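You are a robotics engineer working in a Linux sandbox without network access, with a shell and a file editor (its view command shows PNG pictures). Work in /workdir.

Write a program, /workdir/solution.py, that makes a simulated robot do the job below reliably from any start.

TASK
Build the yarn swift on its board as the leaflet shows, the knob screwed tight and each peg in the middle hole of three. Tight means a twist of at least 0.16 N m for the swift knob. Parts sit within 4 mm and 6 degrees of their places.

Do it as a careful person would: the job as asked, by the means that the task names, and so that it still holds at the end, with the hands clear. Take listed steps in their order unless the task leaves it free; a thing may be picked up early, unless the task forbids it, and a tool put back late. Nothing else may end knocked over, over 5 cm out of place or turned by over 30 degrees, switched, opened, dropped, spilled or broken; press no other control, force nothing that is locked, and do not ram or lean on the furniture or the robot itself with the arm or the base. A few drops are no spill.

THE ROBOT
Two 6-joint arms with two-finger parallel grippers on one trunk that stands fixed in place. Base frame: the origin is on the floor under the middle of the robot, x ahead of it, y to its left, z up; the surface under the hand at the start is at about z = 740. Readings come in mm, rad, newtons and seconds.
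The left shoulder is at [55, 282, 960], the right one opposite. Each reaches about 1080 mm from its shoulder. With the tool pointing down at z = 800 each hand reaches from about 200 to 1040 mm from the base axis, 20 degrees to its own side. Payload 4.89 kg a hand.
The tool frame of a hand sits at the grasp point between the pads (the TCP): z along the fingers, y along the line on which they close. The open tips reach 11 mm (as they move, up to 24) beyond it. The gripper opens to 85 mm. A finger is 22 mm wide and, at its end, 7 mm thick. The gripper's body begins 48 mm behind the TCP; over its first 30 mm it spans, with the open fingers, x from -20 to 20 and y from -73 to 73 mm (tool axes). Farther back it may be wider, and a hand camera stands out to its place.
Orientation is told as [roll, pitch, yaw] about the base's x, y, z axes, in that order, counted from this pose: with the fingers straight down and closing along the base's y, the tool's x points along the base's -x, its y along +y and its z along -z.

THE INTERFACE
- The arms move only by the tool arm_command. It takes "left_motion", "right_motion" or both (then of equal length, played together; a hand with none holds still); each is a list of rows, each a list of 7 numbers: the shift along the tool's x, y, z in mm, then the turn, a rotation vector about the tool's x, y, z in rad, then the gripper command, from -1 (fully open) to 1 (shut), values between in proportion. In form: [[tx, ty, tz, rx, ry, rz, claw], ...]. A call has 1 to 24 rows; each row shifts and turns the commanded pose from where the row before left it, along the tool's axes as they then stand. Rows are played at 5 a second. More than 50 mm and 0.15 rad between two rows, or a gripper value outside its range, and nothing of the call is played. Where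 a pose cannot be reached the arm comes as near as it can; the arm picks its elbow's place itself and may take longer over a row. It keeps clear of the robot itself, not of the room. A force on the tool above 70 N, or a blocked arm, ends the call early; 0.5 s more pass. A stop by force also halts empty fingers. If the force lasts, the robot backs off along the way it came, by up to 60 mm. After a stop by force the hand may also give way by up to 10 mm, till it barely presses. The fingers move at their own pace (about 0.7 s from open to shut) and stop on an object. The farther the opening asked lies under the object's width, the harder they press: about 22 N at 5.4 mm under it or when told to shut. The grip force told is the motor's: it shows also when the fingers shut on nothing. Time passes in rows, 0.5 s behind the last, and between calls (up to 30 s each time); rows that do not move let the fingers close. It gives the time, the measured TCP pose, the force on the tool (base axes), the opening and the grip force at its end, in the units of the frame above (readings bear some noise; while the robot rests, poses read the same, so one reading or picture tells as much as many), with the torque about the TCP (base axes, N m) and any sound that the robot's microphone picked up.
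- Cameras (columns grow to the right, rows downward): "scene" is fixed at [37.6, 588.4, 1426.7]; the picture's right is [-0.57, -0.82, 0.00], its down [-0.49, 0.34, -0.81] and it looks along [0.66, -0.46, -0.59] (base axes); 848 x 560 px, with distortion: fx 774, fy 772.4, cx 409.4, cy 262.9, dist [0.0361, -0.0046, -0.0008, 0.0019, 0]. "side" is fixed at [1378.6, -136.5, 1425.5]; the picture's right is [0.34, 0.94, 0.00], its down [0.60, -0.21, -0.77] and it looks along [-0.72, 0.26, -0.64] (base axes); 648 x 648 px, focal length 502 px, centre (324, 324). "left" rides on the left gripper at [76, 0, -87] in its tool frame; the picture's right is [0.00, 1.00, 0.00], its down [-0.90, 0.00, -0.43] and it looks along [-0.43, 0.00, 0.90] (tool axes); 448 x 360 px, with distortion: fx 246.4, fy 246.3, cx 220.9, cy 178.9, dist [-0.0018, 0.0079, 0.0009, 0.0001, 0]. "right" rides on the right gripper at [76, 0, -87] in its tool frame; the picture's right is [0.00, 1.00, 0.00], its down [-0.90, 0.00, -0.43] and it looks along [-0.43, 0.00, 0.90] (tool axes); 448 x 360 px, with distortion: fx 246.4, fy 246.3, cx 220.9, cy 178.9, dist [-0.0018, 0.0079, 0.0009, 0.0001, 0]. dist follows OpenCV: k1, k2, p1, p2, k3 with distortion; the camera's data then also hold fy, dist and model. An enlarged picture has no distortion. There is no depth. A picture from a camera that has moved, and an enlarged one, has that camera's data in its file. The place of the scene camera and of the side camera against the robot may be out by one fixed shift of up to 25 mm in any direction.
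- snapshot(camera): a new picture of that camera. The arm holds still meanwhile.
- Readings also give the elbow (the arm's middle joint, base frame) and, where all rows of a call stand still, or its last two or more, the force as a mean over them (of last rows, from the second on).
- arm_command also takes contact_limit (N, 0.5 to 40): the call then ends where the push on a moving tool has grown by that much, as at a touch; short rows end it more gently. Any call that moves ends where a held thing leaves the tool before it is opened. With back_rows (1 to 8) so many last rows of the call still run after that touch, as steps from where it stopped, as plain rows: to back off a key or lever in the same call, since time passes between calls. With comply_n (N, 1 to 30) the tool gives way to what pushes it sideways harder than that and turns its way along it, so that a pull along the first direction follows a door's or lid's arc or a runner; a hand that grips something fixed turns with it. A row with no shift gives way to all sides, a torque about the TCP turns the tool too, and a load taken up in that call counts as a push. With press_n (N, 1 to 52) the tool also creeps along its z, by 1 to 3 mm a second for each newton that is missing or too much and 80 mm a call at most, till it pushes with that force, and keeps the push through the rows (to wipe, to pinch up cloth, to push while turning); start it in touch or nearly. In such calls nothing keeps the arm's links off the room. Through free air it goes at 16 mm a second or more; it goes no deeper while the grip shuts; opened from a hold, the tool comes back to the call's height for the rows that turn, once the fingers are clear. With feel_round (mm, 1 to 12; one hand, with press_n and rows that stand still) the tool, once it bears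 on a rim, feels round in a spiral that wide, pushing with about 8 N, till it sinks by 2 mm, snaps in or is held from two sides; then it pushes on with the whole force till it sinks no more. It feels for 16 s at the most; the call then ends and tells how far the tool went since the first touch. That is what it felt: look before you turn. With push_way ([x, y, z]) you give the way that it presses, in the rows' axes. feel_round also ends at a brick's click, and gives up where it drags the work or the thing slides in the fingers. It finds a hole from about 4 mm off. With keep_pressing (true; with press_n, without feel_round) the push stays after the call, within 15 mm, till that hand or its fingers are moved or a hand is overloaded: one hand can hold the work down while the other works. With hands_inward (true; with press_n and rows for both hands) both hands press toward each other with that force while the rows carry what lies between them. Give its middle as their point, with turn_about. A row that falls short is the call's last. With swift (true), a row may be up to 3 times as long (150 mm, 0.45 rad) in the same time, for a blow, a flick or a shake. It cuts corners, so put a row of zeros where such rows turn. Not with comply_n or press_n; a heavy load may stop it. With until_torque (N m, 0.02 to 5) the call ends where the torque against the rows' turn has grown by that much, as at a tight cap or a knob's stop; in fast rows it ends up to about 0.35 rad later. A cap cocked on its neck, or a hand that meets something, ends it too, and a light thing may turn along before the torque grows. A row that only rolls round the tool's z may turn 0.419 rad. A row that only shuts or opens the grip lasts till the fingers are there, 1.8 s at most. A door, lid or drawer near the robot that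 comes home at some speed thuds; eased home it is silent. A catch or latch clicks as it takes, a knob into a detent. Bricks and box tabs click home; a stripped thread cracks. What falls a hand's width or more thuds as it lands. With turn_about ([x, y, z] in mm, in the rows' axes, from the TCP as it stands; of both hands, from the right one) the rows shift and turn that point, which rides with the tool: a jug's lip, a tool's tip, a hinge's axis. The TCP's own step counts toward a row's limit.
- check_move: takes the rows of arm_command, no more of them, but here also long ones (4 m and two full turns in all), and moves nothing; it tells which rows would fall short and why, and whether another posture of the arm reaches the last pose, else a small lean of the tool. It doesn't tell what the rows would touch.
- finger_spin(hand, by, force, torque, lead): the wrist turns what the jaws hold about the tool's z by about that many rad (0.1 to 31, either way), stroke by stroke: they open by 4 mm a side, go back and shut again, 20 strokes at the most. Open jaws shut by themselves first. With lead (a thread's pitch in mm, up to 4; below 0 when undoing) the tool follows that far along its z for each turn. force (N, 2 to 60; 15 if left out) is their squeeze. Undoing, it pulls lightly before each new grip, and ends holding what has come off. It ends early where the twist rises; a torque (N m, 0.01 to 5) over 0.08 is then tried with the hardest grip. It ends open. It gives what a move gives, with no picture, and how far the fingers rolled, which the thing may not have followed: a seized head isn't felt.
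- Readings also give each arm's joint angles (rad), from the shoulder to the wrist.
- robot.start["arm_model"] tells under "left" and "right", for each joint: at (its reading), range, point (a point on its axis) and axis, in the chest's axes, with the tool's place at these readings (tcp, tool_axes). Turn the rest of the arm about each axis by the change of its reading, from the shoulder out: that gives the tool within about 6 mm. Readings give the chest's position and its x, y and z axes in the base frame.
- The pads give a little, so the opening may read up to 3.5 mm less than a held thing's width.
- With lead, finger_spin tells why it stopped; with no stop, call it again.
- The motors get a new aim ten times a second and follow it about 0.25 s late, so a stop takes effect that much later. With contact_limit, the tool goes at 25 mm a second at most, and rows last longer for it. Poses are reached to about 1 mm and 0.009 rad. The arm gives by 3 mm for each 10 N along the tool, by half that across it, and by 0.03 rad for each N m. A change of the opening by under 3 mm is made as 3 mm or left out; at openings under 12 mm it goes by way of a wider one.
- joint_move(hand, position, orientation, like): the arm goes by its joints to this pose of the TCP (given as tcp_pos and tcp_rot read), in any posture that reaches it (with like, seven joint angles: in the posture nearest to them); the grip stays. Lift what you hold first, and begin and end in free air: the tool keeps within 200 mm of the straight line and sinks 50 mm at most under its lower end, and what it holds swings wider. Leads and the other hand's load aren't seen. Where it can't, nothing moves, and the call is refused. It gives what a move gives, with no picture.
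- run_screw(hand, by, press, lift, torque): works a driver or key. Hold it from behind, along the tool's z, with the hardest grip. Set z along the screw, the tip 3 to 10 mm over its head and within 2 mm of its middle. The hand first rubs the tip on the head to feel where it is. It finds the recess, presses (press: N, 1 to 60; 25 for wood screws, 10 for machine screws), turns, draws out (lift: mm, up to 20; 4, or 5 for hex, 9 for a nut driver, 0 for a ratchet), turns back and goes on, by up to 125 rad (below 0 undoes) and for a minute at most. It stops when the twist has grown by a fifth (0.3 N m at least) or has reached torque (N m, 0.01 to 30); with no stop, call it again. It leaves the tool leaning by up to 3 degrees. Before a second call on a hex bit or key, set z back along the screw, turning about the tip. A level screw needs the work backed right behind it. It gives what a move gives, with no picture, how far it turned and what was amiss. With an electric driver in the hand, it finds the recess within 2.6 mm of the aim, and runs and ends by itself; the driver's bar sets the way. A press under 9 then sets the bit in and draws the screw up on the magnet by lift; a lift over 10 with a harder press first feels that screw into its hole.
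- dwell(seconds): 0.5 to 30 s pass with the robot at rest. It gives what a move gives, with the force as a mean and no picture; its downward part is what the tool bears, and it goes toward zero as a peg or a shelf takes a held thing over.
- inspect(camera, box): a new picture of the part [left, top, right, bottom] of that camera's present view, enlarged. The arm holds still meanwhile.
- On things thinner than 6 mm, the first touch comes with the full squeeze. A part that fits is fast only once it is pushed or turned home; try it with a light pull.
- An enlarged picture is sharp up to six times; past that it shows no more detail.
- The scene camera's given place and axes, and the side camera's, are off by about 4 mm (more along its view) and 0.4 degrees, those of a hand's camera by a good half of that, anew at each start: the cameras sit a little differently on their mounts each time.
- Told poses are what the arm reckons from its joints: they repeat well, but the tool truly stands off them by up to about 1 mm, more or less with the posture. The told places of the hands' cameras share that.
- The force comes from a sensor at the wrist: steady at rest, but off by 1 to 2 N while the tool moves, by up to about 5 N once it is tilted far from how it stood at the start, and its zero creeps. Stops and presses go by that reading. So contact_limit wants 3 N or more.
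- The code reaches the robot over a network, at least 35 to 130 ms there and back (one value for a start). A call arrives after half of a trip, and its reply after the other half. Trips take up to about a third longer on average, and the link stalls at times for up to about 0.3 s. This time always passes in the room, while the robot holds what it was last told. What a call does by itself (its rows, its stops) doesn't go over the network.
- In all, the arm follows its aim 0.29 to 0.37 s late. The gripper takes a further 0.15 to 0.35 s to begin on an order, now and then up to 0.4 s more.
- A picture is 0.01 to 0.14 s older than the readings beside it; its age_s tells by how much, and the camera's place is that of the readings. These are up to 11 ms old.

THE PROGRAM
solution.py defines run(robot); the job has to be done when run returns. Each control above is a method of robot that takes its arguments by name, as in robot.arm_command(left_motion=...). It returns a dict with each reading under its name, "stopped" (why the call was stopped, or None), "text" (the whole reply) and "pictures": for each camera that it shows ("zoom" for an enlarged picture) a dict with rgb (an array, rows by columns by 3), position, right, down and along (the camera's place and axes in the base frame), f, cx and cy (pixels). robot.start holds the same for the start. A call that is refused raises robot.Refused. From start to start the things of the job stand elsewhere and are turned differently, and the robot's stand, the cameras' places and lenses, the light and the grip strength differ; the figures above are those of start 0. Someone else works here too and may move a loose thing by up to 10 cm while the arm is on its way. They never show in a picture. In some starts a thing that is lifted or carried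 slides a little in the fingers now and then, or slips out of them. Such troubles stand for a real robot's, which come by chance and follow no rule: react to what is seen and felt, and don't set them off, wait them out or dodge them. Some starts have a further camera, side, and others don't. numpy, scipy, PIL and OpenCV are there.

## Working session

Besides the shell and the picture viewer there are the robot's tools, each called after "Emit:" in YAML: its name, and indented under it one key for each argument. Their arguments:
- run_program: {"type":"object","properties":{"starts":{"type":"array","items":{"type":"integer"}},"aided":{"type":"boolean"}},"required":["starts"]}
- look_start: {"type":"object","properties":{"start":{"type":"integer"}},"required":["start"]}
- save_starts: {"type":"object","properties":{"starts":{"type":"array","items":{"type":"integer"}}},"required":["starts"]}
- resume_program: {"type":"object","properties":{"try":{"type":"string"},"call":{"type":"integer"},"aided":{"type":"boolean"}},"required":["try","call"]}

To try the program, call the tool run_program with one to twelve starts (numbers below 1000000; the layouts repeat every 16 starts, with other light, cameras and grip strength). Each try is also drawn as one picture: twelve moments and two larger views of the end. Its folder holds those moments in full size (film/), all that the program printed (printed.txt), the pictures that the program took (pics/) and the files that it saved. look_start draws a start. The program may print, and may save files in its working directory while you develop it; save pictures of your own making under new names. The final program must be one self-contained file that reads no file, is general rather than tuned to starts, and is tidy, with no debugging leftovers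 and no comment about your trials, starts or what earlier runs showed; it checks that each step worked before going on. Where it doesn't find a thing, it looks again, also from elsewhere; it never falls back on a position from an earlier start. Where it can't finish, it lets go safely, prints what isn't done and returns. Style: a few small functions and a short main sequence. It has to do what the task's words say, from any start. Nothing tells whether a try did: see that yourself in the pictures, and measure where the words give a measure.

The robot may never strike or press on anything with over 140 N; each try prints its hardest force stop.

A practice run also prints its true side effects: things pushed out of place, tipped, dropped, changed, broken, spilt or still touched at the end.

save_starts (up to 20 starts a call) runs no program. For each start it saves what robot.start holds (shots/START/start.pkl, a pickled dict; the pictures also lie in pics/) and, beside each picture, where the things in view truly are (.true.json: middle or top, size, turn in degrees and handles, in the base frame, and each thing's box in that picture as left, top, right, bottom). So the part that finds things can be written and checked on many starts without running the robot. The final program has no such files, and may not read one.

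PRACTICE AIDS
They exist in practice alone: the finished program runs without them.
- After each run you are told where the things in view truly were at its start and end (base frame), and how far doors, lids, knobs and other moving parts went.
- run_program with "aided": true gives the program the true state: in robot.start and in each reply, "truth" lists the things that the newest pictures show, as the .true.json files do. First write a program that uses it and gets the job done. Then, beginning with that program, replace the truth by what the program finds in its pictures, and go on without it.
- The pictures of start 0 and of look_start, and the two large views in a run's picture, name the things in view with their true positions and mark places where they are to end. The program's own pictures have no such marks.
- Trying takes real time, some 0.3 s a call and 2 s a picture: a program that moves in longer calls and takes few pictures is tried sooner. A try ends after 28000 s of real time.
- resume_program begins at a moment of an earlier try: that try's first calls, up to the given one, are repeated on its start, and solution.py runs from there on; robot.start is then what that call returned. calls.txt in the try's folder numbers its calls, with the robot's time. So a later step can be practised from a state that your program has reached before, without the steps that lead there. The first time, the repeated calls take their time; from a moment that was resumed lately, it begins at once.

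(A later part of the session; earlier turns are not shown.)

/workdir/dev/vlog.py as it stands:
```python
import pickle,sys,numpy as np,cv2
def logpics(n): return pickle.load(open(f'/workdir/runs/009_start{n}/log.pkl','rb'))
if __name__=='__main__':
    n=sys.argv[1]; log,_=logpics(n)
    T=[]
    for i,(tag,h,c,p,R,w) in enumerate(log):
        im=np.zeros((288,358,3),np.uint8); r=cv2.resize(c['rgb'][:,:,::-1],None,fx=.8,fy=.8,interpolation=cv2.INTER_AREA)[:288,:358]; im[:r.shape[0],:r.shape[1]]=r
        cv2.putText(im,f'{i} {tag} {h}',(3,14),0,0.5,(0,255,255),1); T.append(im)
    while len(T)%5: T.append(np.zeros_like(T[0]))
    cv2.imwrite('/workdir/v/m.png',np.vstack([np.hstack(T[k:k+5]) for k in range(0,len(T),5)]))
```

```bash
cd /workdir && cat src/e_bench.py src/f_find.py
```

```text
# ---------------------------------------------------------------- the bench

WORK_AREA = shift(800, 0, 750)
VIEWPOINTS = [(x, y * s, z, yaw * s) for x, y, z, yaw in
              ((-175, 190, 440, 0), (-60, 260, 340, -70), (-110, 70, 300, 25)) for s in (1, -1)]
KNOB_HOME = shift(z=67)
STAND_OFF = 45
HOVER = 14
DEPTHS = (13, 6, 3, 1)
LEANS = sorted({s * lean for s in (1, -1) for lean in (0, 5, 10, 15, 25, 35, 45, 65, 90, 115, 135, 140, 150)})


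class Kind:
    """A sort of part. loose holds where they were seen, seats the places on the swift still to fill.

    entry is how far above its seat it first meets the swift. It is gripped across width at one of
    the spots, and can lie at one of the tilts.
    """

    def __init__(self, name, solids, seats, entry, width, spots, tilts=(0,)):
        self.name, self.solids, self.seats, self.entry, self.width = name, solids, seats, entry, width
        self.loose, self.tilts, self.opening = [], tilts, width + 16
        self.points = np.vstack([solid.points[::3] for solid in solids])
        self.round = np.ptp(self.points[:, 0]) < 100
        choices = [(spot, lean, depth) for spot in spots for lean in LEANS if abs(lean) < max(tilts) + 50
                   for depth in DEPTHS]
        self.grips = np.array([shift(*spot) @ turn(Y, 180 + lean) @ shift(z=depth - tip_length(width))
                               for spot, lean, depth in choices])
        self.weakness = [6 / (depth + 2) + spots.index(spot) / 4 for spot, _, depth in choices]

    def rests(self, step, tilts=()):
        """The poses in which it can lie on the origin, step degrees apart."""
        return [shift(z=-carry(turn(Y, tilt), self.points)[:, 2].min()) @ turn(Z, yaw) @ turn(Y, tilt)
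                for tilt in (*self.tilts, *tilts)
                for yaw in range(0, 360 if tilt % 180 else 1 if self.round else 180, step)]

    def stances(self, pose):
        """The poses in which it looks the same as in this one, and offers the jaws a level grip."""
        if self.round:
            pose = pose @ turn(Z, np.degrees(np.arctan2(pose[2, 1], pose[2, 0])))
        step = 6 if self.round and abs(pose[2, 2]) > 0.95 else 180
        return np.array([pose @ turn(Z, spin) for spin in range(0, 360, step)])

    def nearest_stance(self, pose, like):
        """The same place as pose, turned about the part's axis to be as near to like as it can."""
        if self.round:
            return frame((swing(like[:3, 2], pose[:3, 2]) @ like)[:3, :3], pose[:3, 3])
        return pose @ turn(Z, 0 if pose[:3, 0] @ like[:3, 0] > 0 else 180)


def parts_list():
    """The parts in the leaflet's order."""
    arm_spots = [(x, 0, 0) for x in (32, -32, 45, -45)]
    peg_seats = [turn(Z, yaw) @ shift(150, 0, 77.5) for yaw in (0, 90, -90, 180)]
    return [Kind('washer', WASHER, [shift(z=27)], 41, 40.3, [(0, 0, 0)]),
            Kind('pale arm', PALE_ARM, [shift(z=41) @ turn(Z, 90)], 31, 28, arm_spots),
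            Kind('dark arm', DARK_ARM, [shift(z=41)], 22, 28, arm_spots),
            Kind('knob', KNOB, [shift(z=75)], 4, 31.4, [(0, 0, 7)], tilts=(0, 66, 180)),
            Kind('peg', PEG, peg_seats, 16, 17.6, [(0, 0, 37)], tilts=(0, 89))]


class Bench:
    """What is known of the scene: the board, the swift as built so far, the loose parts and the hands."""

    def __init__(self, robot):
        self.hands = [Hand(robot, 'left'), Hand(robot, 'right')]
        self.kinds, self.built = parts_list(), list(BASE)
        self.board = self.swift = WORK_AREA
        self.viewpoints = itertools.cycle(VIEWPOINTS)

    def screens(self):
        """What may hide a part from a camera."""
        held = [(hand.load.solids, hand.pose @ hand.held) for hand in self.hands if hand.load]
        return [(FIXTURES, self.board), (self.built, self.swift), *held]

    def empty_seats(self):
        return [kind for kind in self.kinds for _ in kind.seats]

    def build_in(self, kind, pose):
        """Count the part at pose as a piece of the swift from now on."""
        seat = kind.seats.pop(0)
        kind.loose = [other for other in kind.loose if distance(other, pose) > 20]
        if not kind.round:
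            self.swift = self.swift @ turn(Z, (heading_of(pose) - heading_of(self.swift @ seat) + 90) % 180 - 90)
        seat = KNOB_HOME if kind.solids is KNOB else seat
        self.built += [Solid(carry(seat, solid.corners), solid.tint, solid.hollow) for solid in kind.solids]

    def relief(self, *more, margin=2, but=None):
        loose = [(kind.solids, pose) for kind in self.kinds for pose in kind.loose if pose is not but]
        things = [(SLAB + FIXTURES + LEAFLET_ROOM, self.board), (self.built, self.swift), *loose, *more]
        return Relief(things, self.board[2, 3] - BOARD_THICKNESS, margin)

    def route(self, hand, goal):
        """The lowest way up, across and down to goal that keeps clear of everything."""
        def room(relief, pose):
            load = carry(pose @ hand.held, hand.load.points) if hand.load else np.empty((0, 3))
            return relief.headroom(np.vstack([hand.body(pose, max(hand.width, hand.opening)), load]))

        tight, wide = self.relief(), self.relief(margin=20)
        start, end = hand.posture(hand.pose), hand.posture(goal)
        for height in min(start[2], end[2]) + np.arange(0, 400, 20):
            above = [np.array([*posture[:2], max(posture[2], height), *posture[3:]]) for posture in (start, end)]
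            up, across, down = hand.line(start, above[0]), hand.line(*above), hand.line(end, above[1])
            if (all(room(wide, pose) > 15 for pose in across) and
                    all(room(tight, pose) > min(room(tight, leg[0]), 3) - 1 for leg in (up, down) for pose in leg)):
                return up[1:] + across + down[::-1]
        raise Trouble(f'there is no clear way for the {hand.name} hand')

    def travel(self, hand, goal):
        """Take one hand to goal, with the other out of its way."""
        for other in self.hands:
            if other is not hand and distance(other.pose, other.home) > 30:
                other.move(*self.route(other, other.home))
        hand.move(*self.route(hand, goal))

    def next_viewpoint(self):
        """Take a hand to the next of the places from which the board is surveyed."""
        x, y, z, yaw = next(self.viewpoints)
        hand = self.hands[y < 0]
        self.travel(hand, hand.pose_in(hand.posture(self.board @ shift(x, y, z) @ turn(Z, yaw) @ turn(Y, 170))))
        return hand


# ---------------------------------------------------------------- choosing a grip

Plan = collections.namedtuple('Plan', 'cost hand grip start goal')


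def effort(hand, tools, kind):
    """The strain of gripping at each tool pose, with the way in and the way out."""
    ways = tools, tools @ shift(z=-STAND_OFF), shift(z=kind.entry + HOVER) @ tools
    return np.max([hand.strain(poses) for poses in ways], axis=0)


def holds(bench, kind, pose, choices):
    """For each (hand, grip number) that can hold a part at pose: its cost and the part's stance."""
    tight, wide = bench.relief((kind.solids, pose)), bench.relief(margin=10, but=pose)
    closing, backed = shift(z=tip_length(kind.width) - tip_length(kind.opening)), shift(z=-STAND_OFF)
    stances, ways = kind.stances(pose), {}
    for hand, number in choices:
        tools, best = stances @ kind.grips[number], np.inf
        costs = effort(hand, tools, kind)
        for n in np.argsort(costs):
            if costs[n] >= best:
                break
            if tight.headroom(carry(tools[n] @ closing, gripper(round(kind.opening))[1])) > 1.5:
                body = np.vstack([hand.body(tools[n] @ offset, kind.opening) for offset in (closing, backed)])
                cost = costs[n] + max(-wide.headroom(body), 0) / 15
                if cost < best and tight.headroom(body) > 1.5:
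                    best, ways[hand, number] = cost, (cost, stances[n])
    return ways


def transfers(kind, here, there):
    """The plans that take a part from one place to another in a single grip."""
    return [Plan(here[way][0] + there[way][0] + kind.weakness[way[1]], way[0], kind.grips[way[1]],
                 here[way][1], there[way][1]) for way in here if way in there]


def free_places(bench, kind):
    """Poses on the board in which a part could be set down."""
    relief = bench.relief(margin=8)
    spots = [(-120, 0), (-180, 0), (-140, 150), (-140, -150), (40, 170), (40, -170)]
    rests = kind.rests(45, tilts=[100] if 180 in kind.tilts else [])
    poses = [bench.board @ shift(*spot) @ rest for spot in spots for rest in rests]
    return [pose for pose in poses if relief.headroom(carry(pose, kind.points)) > -1]


def choose(bench, kind):
    """The best plan to take a loose part to the next seat, or else to where it can be gripped better."""
    every = list(itertools.product(bench.hands, range(len(kind.grips))))
    sighted = [(hand, n) for hand, n in every
               if angle(kind.grips[n, :3, 2], -Z) < 50 and np.hypot(*(kind.grips[n] @ hand.mount)[:2, 3]) > 40]
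    seat = holds(bench, kind, bench.swift @ kind.seats[0], sighted)
    plans = [plan for pose in kind.loose for plan in transfers(kind, holds(bench, kind, pose, seat), seat)]
    if not plans:
        here = holds(bench, kind, kind.loose[0], every)
        for place in free_places(bench, kind):
            there = transfers(kind, here, holds(bench, kind, place, here))
            onward = there and transfers(kind, holds(bench, kind, place, seat), seat)
            rest = min((plan.cost for plan in onward), default=30 + angle(place[:3, 2], Z))
            plans += [plan._replace(cost=plan.cost + rest) for plan in there]
    if not plans:
        raise Trouble(f'the {kind.name} lies where no hand can grip it')
    return min(plans, key=lambda plan: plan.cost)

# ---------------------------------------------------------------- finding things

def grid(xs, ys, step):
    return np.mgrid[slice(*xs, step), slice(*ys, step), 0:1].reshape(3, -1).T


def nudged(pose, *steps):
    """The pose itself, and then the same shifted by each step to all four sides."""
    return [pose] + [shift(*step * way) @ pose for step in steps for way in (X, Y, -X, -Y)]


def levelled(pose, height):
    return shift(*pose[:2, 3], height) @ turn(Z, heading_of(pose))


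def calibrate(bench):
    """Measure where each camera sits on its hand; elsewhere, if the pads don't show from here."""
    for _ in VIEWPOINTS:
        if all(hand.mount is not hand.told_mount or hand.calibrate() for hand in bench.hands):
            return
        bench.next_viewpoint()
    raise Trouble('a camera does not show its pads')


def find_board(bench):
    """Find the base among the board's fixtures, from afar and then from close by."""
    shape, hand = BASE + FIXTURES, bench.next_viewpoint()
    view = hand.look()
    results = search(shape, [turn(Z, yaw) for yaw in range(-30, 31, 5)],
                     carry(WORK_AREA, grid((-300, 300), (-350, 350), 4)), view)
    guesses = [pose for _, pose in sorted(results, key=lambda result: -result[0])[:6]]
    board, score = best_fit(shape, guesses, view, reach=12, slack=(15, 15, 10, 0.3, 0.3, 5))
    if score < 0.6:
        raise Trouble('the board is not seen')
    bench.board = bench.swift = levelled(board, board[2, 3])
    hand = bench.hands[int(board[1, 3] < 0)]
    bench.travel(hand, hand.pose_in(hand.posture(bench.board @ shift(-30, 0, 135) @ turn(Y, 180))))
    base, score = fit(shape, bench.board, hand.look(), reach=8, slack=(6, 6, 6, 0.3, 0.3, 0.3))
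    if score < 0.6:
        raise Trouble('the base is not between its stops')
    bench.board = bench.swift = levelled(base, base[2, 3])


def sight_swift(bench, view, spread):
    """Bring the swift's pose up to date; its cross may have spun by spread either way."""
    level = levelled(bench.swift, bench.board[2, 3])
    guesses = [level @ turn(Z, yaw) for yaw in sorted(range(-spread, spread + 1, 3), key=abs)]
    pose, score = best_fit(bench.built, guesses, view, enough=0.8, reach=4, slack=(1, 1, 0.7, 0.7, 0.7, 3))
    if score < 0.55:
        raise Trouble('the swift does not look as it should')
    bench.swift = pose


def sight(bench, hand, kind, pose):
    """Where a part that should be at pose truly is, seen from close by."""
    view = hand.look(carry(pose, kind.points), bench.screens())
    pose, score = best_fit(kind.solids, nudged(pose, 6), view, enough=0.8, reach=5, slack=(5, 5, 1, 2, 2, 3))
    if score < 0.55:
        raise Trouble(f'the {kind.name} is not where it should be')
    return pose


def spot(bench, hand, view, kind, found):
    """Add to found the parts of this kind that the view shows, each made sure of by a closer picture."""
    ground = Relief([(SLAB + BASE[:1], bench.board)], bench.board[2, 3] - BOARD_THICKNESS, 0).under(
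        carry(bench.board, grid((-300, 340), (-500, 500), 3)))
    results = sorted(search(kind.solids, kind.rests(24 if kind.round else 3), ground, view), key=lambda r: -r[0])
    hints = [pose for score, pose in results if score > 0.15]
    if kind is bench.empty_seats()[0]:
        hints.insert(0, bench.swift @ kind.seats[0])
    tried = list(found)
    for hint in hints:
        if len(found) == len(kind.seats) or len(tried) > len(found) + 3:
            break
        if all(distance(hint, pose) > 2 * kind.width for pose in tried):
            guesses = [pose for pose in hints if distance(hint, pose) < 2 * kind.width][:18]
            close = hand.look(np.vstack([carry(pose, kind.points) for pose in guesses]), bench.screens())
            pose, score = best_fit(kind.solids, guesses, close, enough=0.97, reach=7, slack=(8, 8, 1, 5, 5, 5))
            seen, whole = (len(outline(kind.solids, pose, close.eye, shows)[0]) for shows in (close.shows, None))
            tried.append(hint)
            if score > 0.7 and seen > whole / 2 and all(distance(pose, other) > 12 for other in found):
                found.append(pose)


def survey(bench):
    """Look from one place after another till every part that is still loose has been seen."""
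    found = {kind: [] for kind in bench.empty_seats()}
    for _ in VIEWPOINTS:
        hand = bench.next_viewpoint()
        view = hand.look(None, bench.screens())
        if not bench.kinds[1].seats:
            sight_swift(bench, view, 90)
            view.screens[1:] = bench.screens()
        for kind, poses in found.items():
            if len(poses) < len(kind.seats):
                spot(bench, hand, view, kind, poses)
        if all(len(poses) == len(kind.seats) for kind, poses in found.items()):
            break
    for kind, poses in found.items():
        kind.loose = poses
```

```bash
cd /workdir && cat src/g_steps.py dev/wrap.py dev/lib.py; ls dev runs | head -100
```

```text
# ---------------------------------------------------------------- handling parts

PRESS = 6
SNUG, TIGHT, AIM_TWIST = 0.1, 0.24, 0.33


def swivel(pose, centre, degrees):
    """Poses that take the tool round an upright axis."""
    return [shift(*centre) @ turn(Z, part) @ shift(*-centre) @ pose
            for part in np.linspace(0, degrees, int(abs(degrees) / 8.2) + 2)[1:]]


def squeeze(hand, kind):
    hand.jaws(0)
    if abs(hand.width - kind.width) > 3:
        hand.jaws(kind.opening)
        raise Trouble(f'the jaws missed the {kind.name}')


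def release(hand, opening):
    hand.jaws(opening)
    hand.load = None
    hand.glide(hand.pose @ shift(z=-STAND_OFF))


def reach(bench, hand, kind, stance, grip):
    """Look at a part from just behind the grip, and bring the open jaws round it. Gives its pose."""
    hand.jaws(kind.opening)
    bench.travel(hand, stance @ grip @ shift(z=-STAND_OFF))
    stance = sight(bench, hand, kind, stance)
    hand.glide(stance @ grip @ shift(z=-STAND_OFF + 15))
    if hand.play([stance @ grip], stride=5, contact_limit=6):
        if distance(hand.pose, stance @ grip) > 3:
            raise Trouble(f'the fingers met something on their way to the {kind.name}')
        hand.move(shift(z=1.5) @ hand.pose)
    return stance


def take(bench, kind, plan):
    hand = plan.hand
    stance = reach(bench, hand, kind, plan.start, plan.grip)
    squeeze(hand, kind)
    kind.loose = [pose for pose in kind.loose if distance(pose, plan.start) > 1]
    hand.load, hand.held = kind, inverse(plan.grip)
    hand.held[[0, 2], 3] = (inverse(hand.pose) @ stance)[[0, 2], 3]
    hand.move(shift(z=kind.entry + HOVER) @ hand.pose, stride=12)


def sight_load(hand, view):
    """Bring the held part's pose in the fingers up to date."""
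    held, kind = hand.pose @ hand.held, hand.load
    guesses = [shift(z=-slide) @ hand.pose @ turn(Y, pitch) @ hand.held
               for slide in (0, 5, 10) for pitch in (0, 6, -6, 14, -14)]
    held, score = best_fit(kind.solids, guesses, view, enough=0.75, reach=3, slack=(2, 0.3, 2, 0.5, 2, 0.5),
                           axes=hand.pose[:3, :3])
    if score < 0.5:
        raise Trouble(f'the {kind.name} is not seen in the fingers')
    hand.held = inverse(hand.pose) @ held


def aim(bench, hand):
    """Look at the held part and the swift. Gives the tool pose that puts the one in its seat on the other."""
    kind = hand.load
    seat = (bench.swift @ kind.seats[0])[:3, 3]
    around = carry(bench.swift, np.vstack([solid.points for solid in bench.built]))
    around = around[np.linalg.norm(around - seat, axis=1) < 90]
    view = hand.look(np.vstack([around, carry(hand.pose @ hand.held, kind.points)]), bench.screens())
    sight_load(hand, view)
    view.screens[1:] = bench.screens()
    sight_swift(bench, view, 12)
    seat = levelled(bench.swift @ kind.seats[0], (bench.swift @ kind.seats[0])[2, 3])
    return kind.nearest_stance(seat, hand.pose @ hand.held) @ inverse(hand.held)


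def insert(bench, hand):
    """Line the held part up just over its seat, lower it, and see that it went in."""
    kind = hand.load
    for _ in range(5):
        over = shift(z=kind.entry + 3) @ aim(bench, hand)
        foot = carry(hand.held, kind.points[:, 2].min() * Z)
        gap = carry(over, foot) - carry(hand.pose, foot)
        if np.degrees(np.linalg.norm(spin_of(inverse(hand.pose) @ over))) > 0.7:
            hand.move(over, stride=8)
        elif np.linalg.norm(gap * (1, 1, 0.2)) > 0.35:
            hand.move(shift(*gap) @ hand.pose, stride=8)
        else:
            break
    hand.play([shift(z=over[2, 3] - hand.pose[2, 3] - kind.entry - 2.7) @ hand.pose], stride=2, contact_limit=7)
    if distance(hand.pose, aim(bench, hand)) > max(kind.entry / 2, 2.5):
        raise Trouble(f'the {kind.name} did not go in')


def put(bench, hand, goal):
    """Take the held part to its seat, put it in and let go."""
    kind = hand.load
    hover = shift(z=kind.entry + HOVER) @ goal @ inverse(hand.held)
    bench.travel(hand, hover)
    for tries_left in (3, 2, 1, 0):
        try:
            insert(bench, hand)
            break
        except Trouble:
            if not tries_left or not hand.holding():
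                raise
            hand.move(shift(z=hover[2, 3] - hand.pose[2, 3]) @ hand.pose, stride=8)
    release(hand, kind.opening)
    kind.loose.append(sight(bench, hand, kind, bench.swift @ kind.seats[0]))


def set_down(bench, hand, goal):
    """Lower the held part to a free place till it touches, and let go."""
    kind = hand.load
    bench.travel(hand, shift(z=HOVER) @ goal @ inverse(hand.held))
    hand.play([shift(z=-HOVER - 1) @ hand.pose], stride=2, contact_limit=4)
    release(hand, kind.opening)
    kind.loose.append(goal)


def best_stroke(bench, kind, pose):
    """The hand, grip and first stance from which the knob can be turned farthest, and how far that is."""
    stances = np.array([pose @ turn(Z, -spin) for spin in range(0, 720, 6)])
    relief, strokes = bench.relief(), []
    for hand, grip in itertools.product(bench.hands, kind.grips[::len(DEPTHS)]):
        lean = angle(grip[:3, 2], -Z)
        if lean < 30:
            free = [cost < np.inf and relief.headroom(hand.body(tool, kind.opening)) > 2
                    for tool, cost in zip(stances @ grip, effort(hand, stances @ grip, kind))]
            runs = [list(run) for clear, run in itertools.groupby(range(len(free)), free.__getitem__) if clear]
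            strokes += [(6 * len(run) - 4 * lean, hand, grip, stances[run[0]], 6 * len(run) - 6)
                        for run in runs if len(run) > 10]
    if not strokes:
        raise Trouble('no hand can turn the knob')
    return max(strokes, key=lambda stroke: stroke[0])[1:]


def turn_knob(hand, centre, span):
    """One stroke, pressing the base to the board. Gives the twist at its end."""
    hand.move(shift(z=-PRESS) @ hand.pose, stride=3)
    slack = hand.twist
    if hand.play(swivel(hand.pose, centre, 21 - span), until_torque=SNUG):
        hand.move(shift(z=-PRESS) @ hand.pose, stride=3)
    for _ in range(7):
        if not 0.7 * SNUG < hand.twist - slack < AIM_TWIST:
            break
        hand.move(*swivel(hand.pose, centre, -3))
    twist = hand.twist - slack
    hand.move(shift(z=PRESS - 1) @ hand.pose, stride=3)
    return twist


def tighten(bench, kind):
    """Screw the knob down till it is tight. Gives its pose."""
    hand, grip, stance, span = best_stroke(bench, kind, bench.swift @ KNOB_HOME)
    rise = kind.loose[0][2, 3] - stance[2, 3]
    knob = reach(bench, hand, kind, shift(z=rise) @ stance, shift(z=-rise) @ grip)
    start, centre = hand.pose, knob[:3, 3]
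    for _ in range(int(3600 / (span - 21))):
        squeeze(hand, kind)
        twist = turn_knob(hand, centre, span)
        if twist > TIGHT:
            release(hand, kind.opening)
            return sight(bench, hand, kind, bench.swift @ KNOB_HOME)
        hand.jaws(kind.opening)
        hand.glide(start)
    raise Trouble('the knob does not get tight')


def is_seated(bench, kind, pose):
    seat = bench.swift @ kind.seats[0]
    x, y, z = pose[:3, 3] - seat[:3, 3]
    sunk = seat[2, 3] - (bench.swift @ KNOB_HOME)[2, 3] if kind.solids is KNOB else 0
    return np.hypot(x, y) < 5 and -4 - sunk < z < 4 and angle(pose[:3, 2], Z) < 8


def install(bench, kind):
    """Get one part of this kind into the next empty seat, by way of the board if it lies awkwardly."""
    for _ in range(4):
        if not kind.loose:
            raise Trouble(f'no {kind.name} is seen')
        for pose in kind.loose:
            if is_seated(bench, kind, pose):
                return bench.build_in(kind, tighten(bench, kind) if kind.solids is KNOB else pose)
        plan = choose(bench, kind)
        take(bench, kind, plan)
        if is_seated(bench, kind, plan.goal):
            put(bench, plan.hand, plan.goal)
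        else:
            set_down(bench, plan.hand, plan.goal)
            survey(bench)
    raise Trouble(f'the {kind.name} is not in its place')


def square_up(bench):
    """Turn the finished cross back square to the board, if it has spun."""
    cross = Kind('cross', bench.built, [], 0, 28, [(80, 0, 41), (-80, 0, 41)])
    for _ in range(8):
        hand = bench.next_viewpoint()
        sight_swift(bench, hand.look(carry(bench.swift, cross.points), bench.screens()), 90)
        skew = (heading_of(bench.swift) - heading_of(bench.board) + 90) % 180 - 90
        if abs(skew) < 1.3:
            return
        ways = holds(bench, cross, bench.swift, itertools.product(bench.hands, range(len(cross.grips))))
        if not ways:
            break
        (hand, number), (_, stance) = min(ways.items(), key=lambda way: way[1][0] + cross.weakness[way[0][1]])
        stance = reach(bench, hand, cross, stance, cross.grips[number])
        squeeze(hand, cross)
        hand.move(*swivel(hand.pose, stance[:3, 3], -np.clip(skew, -20, 20)), stride=3)
        bench.swift = bench.swift @ turn(Z, -np.clip(skew, -20, 20))
        release(hand, cross.opening)
    raise Trouble('the cross is not square to the board')


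# ---------------------------------------------------------------- the job

def free_hands(bench):
    """Set down what a hand still holds, and draw both back."""
    for hand in bench.hands:
        if hand.load and hand.holding():
            kind, held = hand.load, hand.pose @ hand.held
            hand.glide(shift(z=kind.entry + HOVER) @ hand.pose)
            places = [stance for place in free_places(bench, kind) for stance in kind.stances(place)]
            costs = effort(hand, np.array(places) @ inverse(hand.held), kind)
            set_down(bench, hand, places[costs.argmin()])
        elif distance(hand.pose, hand.home) > 30:
            release(hand, max(hand.opening, hand.width + 16 * (hand.opening == 0)))


def persist(bench, step, *args):
    """Do a step; after a mishap free the hands, look round afresh and try again."""
    for attempt in range(8):
        try:
            if attempt:
                free_hands(bench)
                if args:
                    survey(bench)
            return step(bench, *args)
        except (Trouble, bench.hands[0].robot.Refused) as trouble:
            print(f'Mishap: {trouble}.')
    raise Trouble('too many mishaps')


def run(robot):
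    bench = Bench(robot)
    try:
        for step in (calibrate, find_board, survey):
            persist(bench, step)
        for kind in bench.empty_seats():
            persist(bench, install, kind)
        persist(bench, square_up)
        print('The yarn swift is built.')
    except Trouble:
        print('Not done:', ', '.join(kind.name for kind in bench.empty_seats()) or 'squaring the cross')
        free_hands(bench)
    for hand in bench.hands:
        bench.travel(hand, hand.home)

# ======== development wrapper ========
import time as _time, traceback as _tb, pickle as _pk, sys as _sys
np.set_printoptions(precision=2, suppress=True, linewidth=200)
_L = open('log.txt', 'w', buffering=1); _S = dict(n=0, clock=0, truth=[], fits=[], depth=0)
def _log(*a): print('%6.1f' % _S['clock'], *a, file=_L)
def _ps(T): return '%s tilt %.1f hd %.1f' % (np.round(T[:3, 3], 1), angle(T[:3, 2], Z), heading_of(T))
def _name(solids):
    for k, v in dict(washer=WASHER, pale=PALE_ARM, dark=DARK_ARM, knob=KNOB, peg=PEG, pads=PADS).items():
        if v is solids: return k
    return 'base'
class _Robot:
    def __init__(s, r): s.r = r; s.start = r.start; s.Refused = r.Refused
    def __getattr__(s, name):
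        def call(**kw):
            r = getattr(s.r, name)(**kw)
            _S['clock'] = r.get('clock', _S['clock'])
            if 'truth' in r and r['truth']: _S['truth'] = r['truth']
            if name == 'inspect': _S['n'] += 1
            if name == 'arm_command':
                h = [k for k in kw if k.endswith('motion')][0]; rows = kw[h]; h = h[:-7]
                _log('   cmd', h[0], len(rows), {k: v for k, v in kw.items() if 'motion' not in k} or '', r[h + '_tcp_pos'], 'w', r[h + '_gripper_width'], 'f', r[h + '_wrist_force'], 'mz', r[h + '_moment'][2], 'q4 %.2f q7 %.2f' % (r[h + '_joint angles'][3], r[h + '_joint angles'][6]), r['stopped'] or '',
                     [l[:150] for l in r['text'].split('\n') if l.strip() and not l.startswith(('left_', 'right_', 'clock', 'chest', 'stopped'))] or '')
            return r
        return call
_fit, _best = fit, best_fit
def _note(solids, guess, view, res, how):
    pose, score = res; nm = _name(solids)
    if pose is None: return
    tr = [t for t in _S['truth'] if nm in t['name'] and 'centre' in t]; err = ''
    if tr:
        c = pose[:3, 3] + (31.5 * Z if nm == 'base' else 0)
        t = min(tr, key=lambda t: np.linalg.norm(np.array(t['centre']) - c)); err = 'err %s true tilt %s yaw %s' % (np.round(c - t['centre'], 1), t.get('tilt'), t.get('yaw'))
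        if nm == 'base': err += ' pale %s' % [(t['yaw'], t['tilt']) for t in _S['truth'] if 'pale' in t['name']]
    _log('  fit#%d %s %.2f' % (_S['n'], nm, score), _ps(pose), 'moved', np.round(pose[:3, 3] - guess[:3, 3], 1), err)
    _S['fits'].append(dict(n=_S['n'], name=nm, pose=pose, guess=guess, score=score, how=how, camera=view.camera, f=view.focal, c=view.centre, caller=_sys._getframe(2).f_code.co_name,
        solids=[(s.corners, s.tint, s.hollow) for s in solids] if nm == 'base' else None, truth=tr,
        screens=[('self' if so is solids else [(s.corners, s.tint, s.hollow) for s in so], p) for so, p in view.screens]))
    _S.setdefault('pics', {})[_S['n']] = view.raw
_vi = View.__init__
def _vinit(s, picture, *a): _vi(s, picture, *a); s.raw = picture['rgb']
View.__init__ = _vinit
def fit(solids, pose, view, **how):
    res = _fit(solids, pose, view, **how)
    if not _S['depth']: _note(solids, pose, view, res, how)
    return res
def best_fit(solids, guesses, view, **how):
    _S['depth'] += 1
    try: res = _best(solids, guesses, view, **how)
    finally: _S['depth'] -= 1
    if len(guesses): _note(solids, guesses[0], view, res, how)
    return res
def _trace(name):
    f = globals()[name]
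    def g(*a, **k):
        _log('>', name, *[x.name for x in a if hasattr(x, 'name')])
        try: r = f(*a, **k)
        except Trouble as e: _log('!', name, e); raise
        if name == 'choose': _log('  plan', r.hand.name, 'cost %.1f' % r.cost, 'inlean %.0f' % np.degrees(np.arctan2(-r.grip[0, 2], -r.grip[2, 2])), 'grip', np.round(r.grip[:3, 3], 1), 'from', _ps(r.start), 'to', _ps(r.goal))
        if name == 'turn_knob': _log('  twist %.2f' % r)
        if name == 'best_stroke': _log('  stroke', r[0].name, 'lean %.0f' % angle(r[1][:3, 2], -Z), r[3])
        return r
    globals()[name] = g
for _n in 'calibrate find_board survey choose take put insert set_down best_stroke turn_knob tighten install square_up free_hands release'.split(): _trace(_n)
_run = run
def run(robot):
    t = _time.time()
    try: _run(_Robot(robot))
    except Exception: _log(_tb.format_exc()); print(_tb.format_exc()[-700:])
    print('clock %.0f real %.0f pics %d' % (_S['clock'], _time.time() - t, _S['n']))
    _pk.dump((_S['fits'], _S.get('pics', {})), open('fits.pkl', 'wb'))
import sys,glob,pickle,json,numpy as np,cv2
sys.path.insert(0,'/workdir/dev')
for f in sorted(glob.glob('/workdir/src/[a-y]_*.py')): exec(compile(open(f).read(),f,'exec'))
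np.set_printoptions(precision=2, suppress=True, linewidth=200)
from vlog import logpics
STARTS=[0,1,2,3,4,5,6,8,10,11,14,15]
def told(c): return frame(np.stack([c['right'],c['down'],c['along']],1),c['position'])
def loadpic(f):
    c=json.load(open(f+'.json')); c={k:(np.array(v) if isinstance(v,list) else v) for k,v in c.items()}
    c['rgb']=cv2.imread(f+'.png')[:,:,::-1].copy(); return c
def draw(view,items,k=2,gamma=.7,tag='',marks=True):
    im=cv2.resize((255*(np.clip(view.rgb[:,:,::-1],0,255)/255)**gamma).astype(np.uint8),None,fx=k,fy=k,interpolation=cv2.INTER_CUBIC)
    for solids,pose in items:
        P,O,T,_=outline(solids,pose,view.eye,view.shows)
        if len(P)==0: continue
        g,c=edges(view,P,O,T,.7)
        ok=(abs(g)<.35+view.grain(P))&(c>.15)
        for u,o in zip(view.pixels(P),ok): cv2.circle(im,tuple(int(16*((a+.5)*k-.5)) for a in u),int(16*max(.8,k*.55)),(0,255,0) if o or not marks else (0,0,255),-1,cv2.LINE_AA,4)
    cv2.putText(im,tag,(3,16),0,.55,(0,255,255),1,cv2.LINE_AA)
    return im
def sheet(ims,cols,f='/workdir/v/m.png'):
    h=max(i.shape[0] for i in ims); w=max(i.shape[1] for i in ims)
    T=[np.pad(i,((0,h-i.shape[0]),(0,w-i.shape[1]),(0,0))) for i in ims]
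    while len(T)%cols: T.append(np.zeros_like(T[0]))
    cv2.imwrite(f,np.vstack([np.hstack(T[k:k+cols]) for k in range(0,len(T),cols)]))
CAL=pickle.load(open('/workdir/dev/cal.pkl','rb'))
def gscreen(w): return gripper(round(w))[0]
def lview(n,entry):
    tag,h,c,p,R,w=entry
    cam=told(c)@CAL[n,h][0]
    return View(c,cam,[(gscreen(w),cam@inverse(CAL[n,h][1]))])
def tune(build,x0,cases,rounds=3,reach=1.5,verbose=True):
    """joint Gauss-Newton on the dimensions, poses refitted"""
    x=np.array(x0,float); poses=[c[1] for c in cases]
    for r in range(rounds):
        sol=build(x); alt=[build(x+.3*e) for e in np.eye(len(x))]
        A=np.eye(len(x))*3; b=np.zeros(len(x)); sc=[]
        for i,(v,T0,slack) in enumerate(cases):
            T,s=fit(sol,T0,v,reach=4,slack=slack); poses[i]=T; sc.append(s)
            P,O,Ti,_=outline(sol,T,v.eye,v.shows)
            if len(P)<10: continue
            g,c=edges(v,P,O,Ti,reach)
            J=[]
            for a in alt:
                P2,O2,_,_=outline(a,T,v.eye,v.shows)
                rays=unit(P-v.eye); D=P2[None]-P[:,None]; D2=D-(D*rays[:,None]).sum(2,keepdims=True)*rays[:,None]
                k=(np.linalg.norm(D2,axis=2)+3*(1-O@O2.T)).argmin(1); d=D[np.arange(len(P)),k]
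                J.append(np.clip((d*(O+O2[k])/2).sum(1)/.3,-1.5,1.5))
            L=np.hstack([np.array(J).T,O,np.cross(P-T[:3,3],O)])
            sg=.1+v.grain(P); w=c/(1+(g/(3*sg))**2)**2/(3*sg)**2
            H=L.T*w@L; h=L.T@(w*g); n=len(x)
            st=1/np.array([*slack[:3],*np.radians(slack[3:])])**2
            H[n:,n:]+=np.diag(st); h[n:]-=st*np.r_[T[:3,3]-T0[:3,3],spin_of(frame(T[:3,:3]@T0[:3,:3].T))]
            K=H[:n,n:]@np.linalg.inv(H[n:,n:]); A+=H[:n,:n]-K@H[n:,:n]; b+=h[:n]-K@h[n:]
        x+=np.clip(np.linalg.solve(A,b),-1,1)
        if verbose: print(x,'score %.2f min %.2f'%(np.mean(sc),np.min(sc)))
    return x,poses
def truths(th,k): return [t for t in th if k in t['name']]
dev:
base.py
cal.pkl
e1.py
e2.py
e3.py
e4.py
e5.py
e6.py
lib.py
meas.py
p1.py
p2.py
t1.py
t2.py
t3.py
t4.py
t5.py
t6.py
t7.py
t8.py
t9.py
vlog.py
vlog2.py
wrap.py

runs:
002_start1
004_start13
005_start13
006_start13
007_start13
008_start13
009_start0
009_start1
009_start10
009_start11
009_start14
009_start15
009_start2
009_start3
009_start4
009_start5
009_start6
009_start8
010_start13
```

```bash
cd /workdir && grep -n "" runs/010_start13/log.txt | sed -e 's/\[.The joints allow[^]]*\]//' | awk '/take dark/,/install knob/' | cut -c1-230 | head -70
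```

```text
107: 115.2 > take dark arm
108: 117.5    cmd r 2  [705.2, -8.7, 856.6] w 44.1 f [-0.4, -0.2, -0.1] mz 0.0 q4 1.23 q7 -1.20  ["right joints allow a turn about the tool's z of: [4.189, -1.745]"]
109: 120.4    cmd r 11  [523.7, -86.5, 824.6] w 44.1 f [-0.3, -0.2, -0.3] mz 0.03 q4 1.92 q7 -1.18  ["right joints allow a turn about the tool's z of: [4.189, -1.745]"]
110: 120.4   fit#36 dark 0.96 [525.1 -40.3 761.2] tilt 0.0 hd 89.8 moved [1.4 0.6 0. ] err [ 0.1 -0.3  0.2] true tilt 0 yaw -90.0
111: 121.6    cmd r 2  [524.7, -85.1, 808.9] w 44.1 f [-0.5, 0.3, 0.8] mz 0.02 q4 1.93 q7 -1.18  ["right joints allow a turn about the tool's z of: [4.189, -1.745]"]
112: 123.7    cmd r 7 {'contact_limit': 6} [525.1, -85.4, 778.7] w 44.1 f [-0.3, -0.1, 0.3] mz -0.02 q4 1.95 q7 -1.18  ["right joints allow a turn about the tool's z of: [4.189, -1.745]"]
113: 125.4    cmd r 2  [525.0, -85.4, 778.8] w 27.9 f [-0.5, -0.5, 0.4] mz 0.0 q4 1.95 q7 -1.18  ["right joints allow a turn about the tool's z of: [4.189, -1.745]"]
114: 127.1    cmd r 5  [525.4, -85.6, 815.2] w 27.9 f [-0.4, -0.5, -1.3] mz 0.0 q4 1.93 q7 -1.18  ["right joints allow a turn about the tool's z of: [4.189, -1.745]"]
115: 127.1 > put right
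116: 132.4    cmd r 23  [658.9, -40.4, 847.1] w 27.9 f [-0.7, 0.0, -1.1] mz 0.02 q4 1.47 q7 0.36  ["right joints allow a turn about the tool's z of: [2.618, -3.316]"]
117: 132.4 > insert right
118: 132.4   fit#37 dark 0.96 [704.5 -39.5 829.2] tilt 0.5 hd 1.2 moved [ 0.   0.  -0.6] err [ 0.5 -0.5 -0.8] true tilt 1 yaw -179.0
119: 132.4   fit#37 base 0.97 [705.  -40.5 752.3] tilt 0.5 hd 0.9 moved [-0.  -0.2 -0.2] err [-0.  -0.5  0.8] true tilt 0 yaw -90.0 pale [(-89.0, 0)]
120: 134.0    cmd r 3  [659.9, -41.7, 836.2] w 27.9 f [0.0, -0.2, -0.8] mz 0.02 q4 1.48 q7 0.35  ["right joints allow a turn about the tool's z of: [2.618, -3.316]"]
121: 134.0   fit#38 dark 0.94 [705.1 -40.6 818.2] tilt 0.5 hd 1.2 moved [-0.  0. -0.] err [ 0.1 -0.6 -0.8] true tilt 1 yaw -179.0
122: 134.0   fit#38 base 0.99 [705.  -40.6 752.2] tilt 0.6 hd 1.0 moved [ 0.  -0.1 -0.3] err [-0.  -0.6  0.7] true tilt 0 yaw -90.0 pale [(-89.0, 0)]
123: 137.3    cmd r 14 {'contact_limit': 7} [659.9, -41.6, 819.6] w 27.9 f [-0.1, -0.8, 2.3] mz 0.02 q4 1.49 q7 0.36 stopped in row 12 (right hand): the force on the tool changed by as much as was asked; the commanded pose now lie
124: 137.3   fit#39 dark 0.94 [705.  -40.6 801.9] tilt 0.6 hd 1.2 moved [-0. -0.  0.] err [-0.  -0.6 -0.1] true tilt 1 yaw -179.0
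125: 137.3   fit#39 base 0.97 [705.  -40.4 752.5] tilt 0.7 hd 0.9 moved [-0.   0.2 -0. ] err [-0.  -0.4  1. ] true tilt 0 yaw -90.0 pale [(-89.0, 0)]
126: 137.3 > release right
127: 139.2    cmd r 2  [660.0, -41.6, 819.7] w 44.1 f [0.3, -0.2, 0.4] mz 0.02 q4 1.48 q7 0.35  ["right joints allow a turn about the tool's z of: [2.618, -3.316]"]
128: 140.5    cmd r 3  [659.3, -41.8, 864.9] w 44.1 f [-0.2, -0.2, -0.1] mz -0.01 q4 1.45 q7 0.35  ["right joints allow a turn about the tool's z of: [2.618, -3.316]"]
129: 140.5   fit#40 dark 0.86 [703.  -40.9 795.3] tilt 2.4 hd 1.1 moved [-2.4 -0.3  1.8] err [-2.  -0.9 -6.7] true tilt 0 yaw -179.0
130: 140.5 > install knob
```

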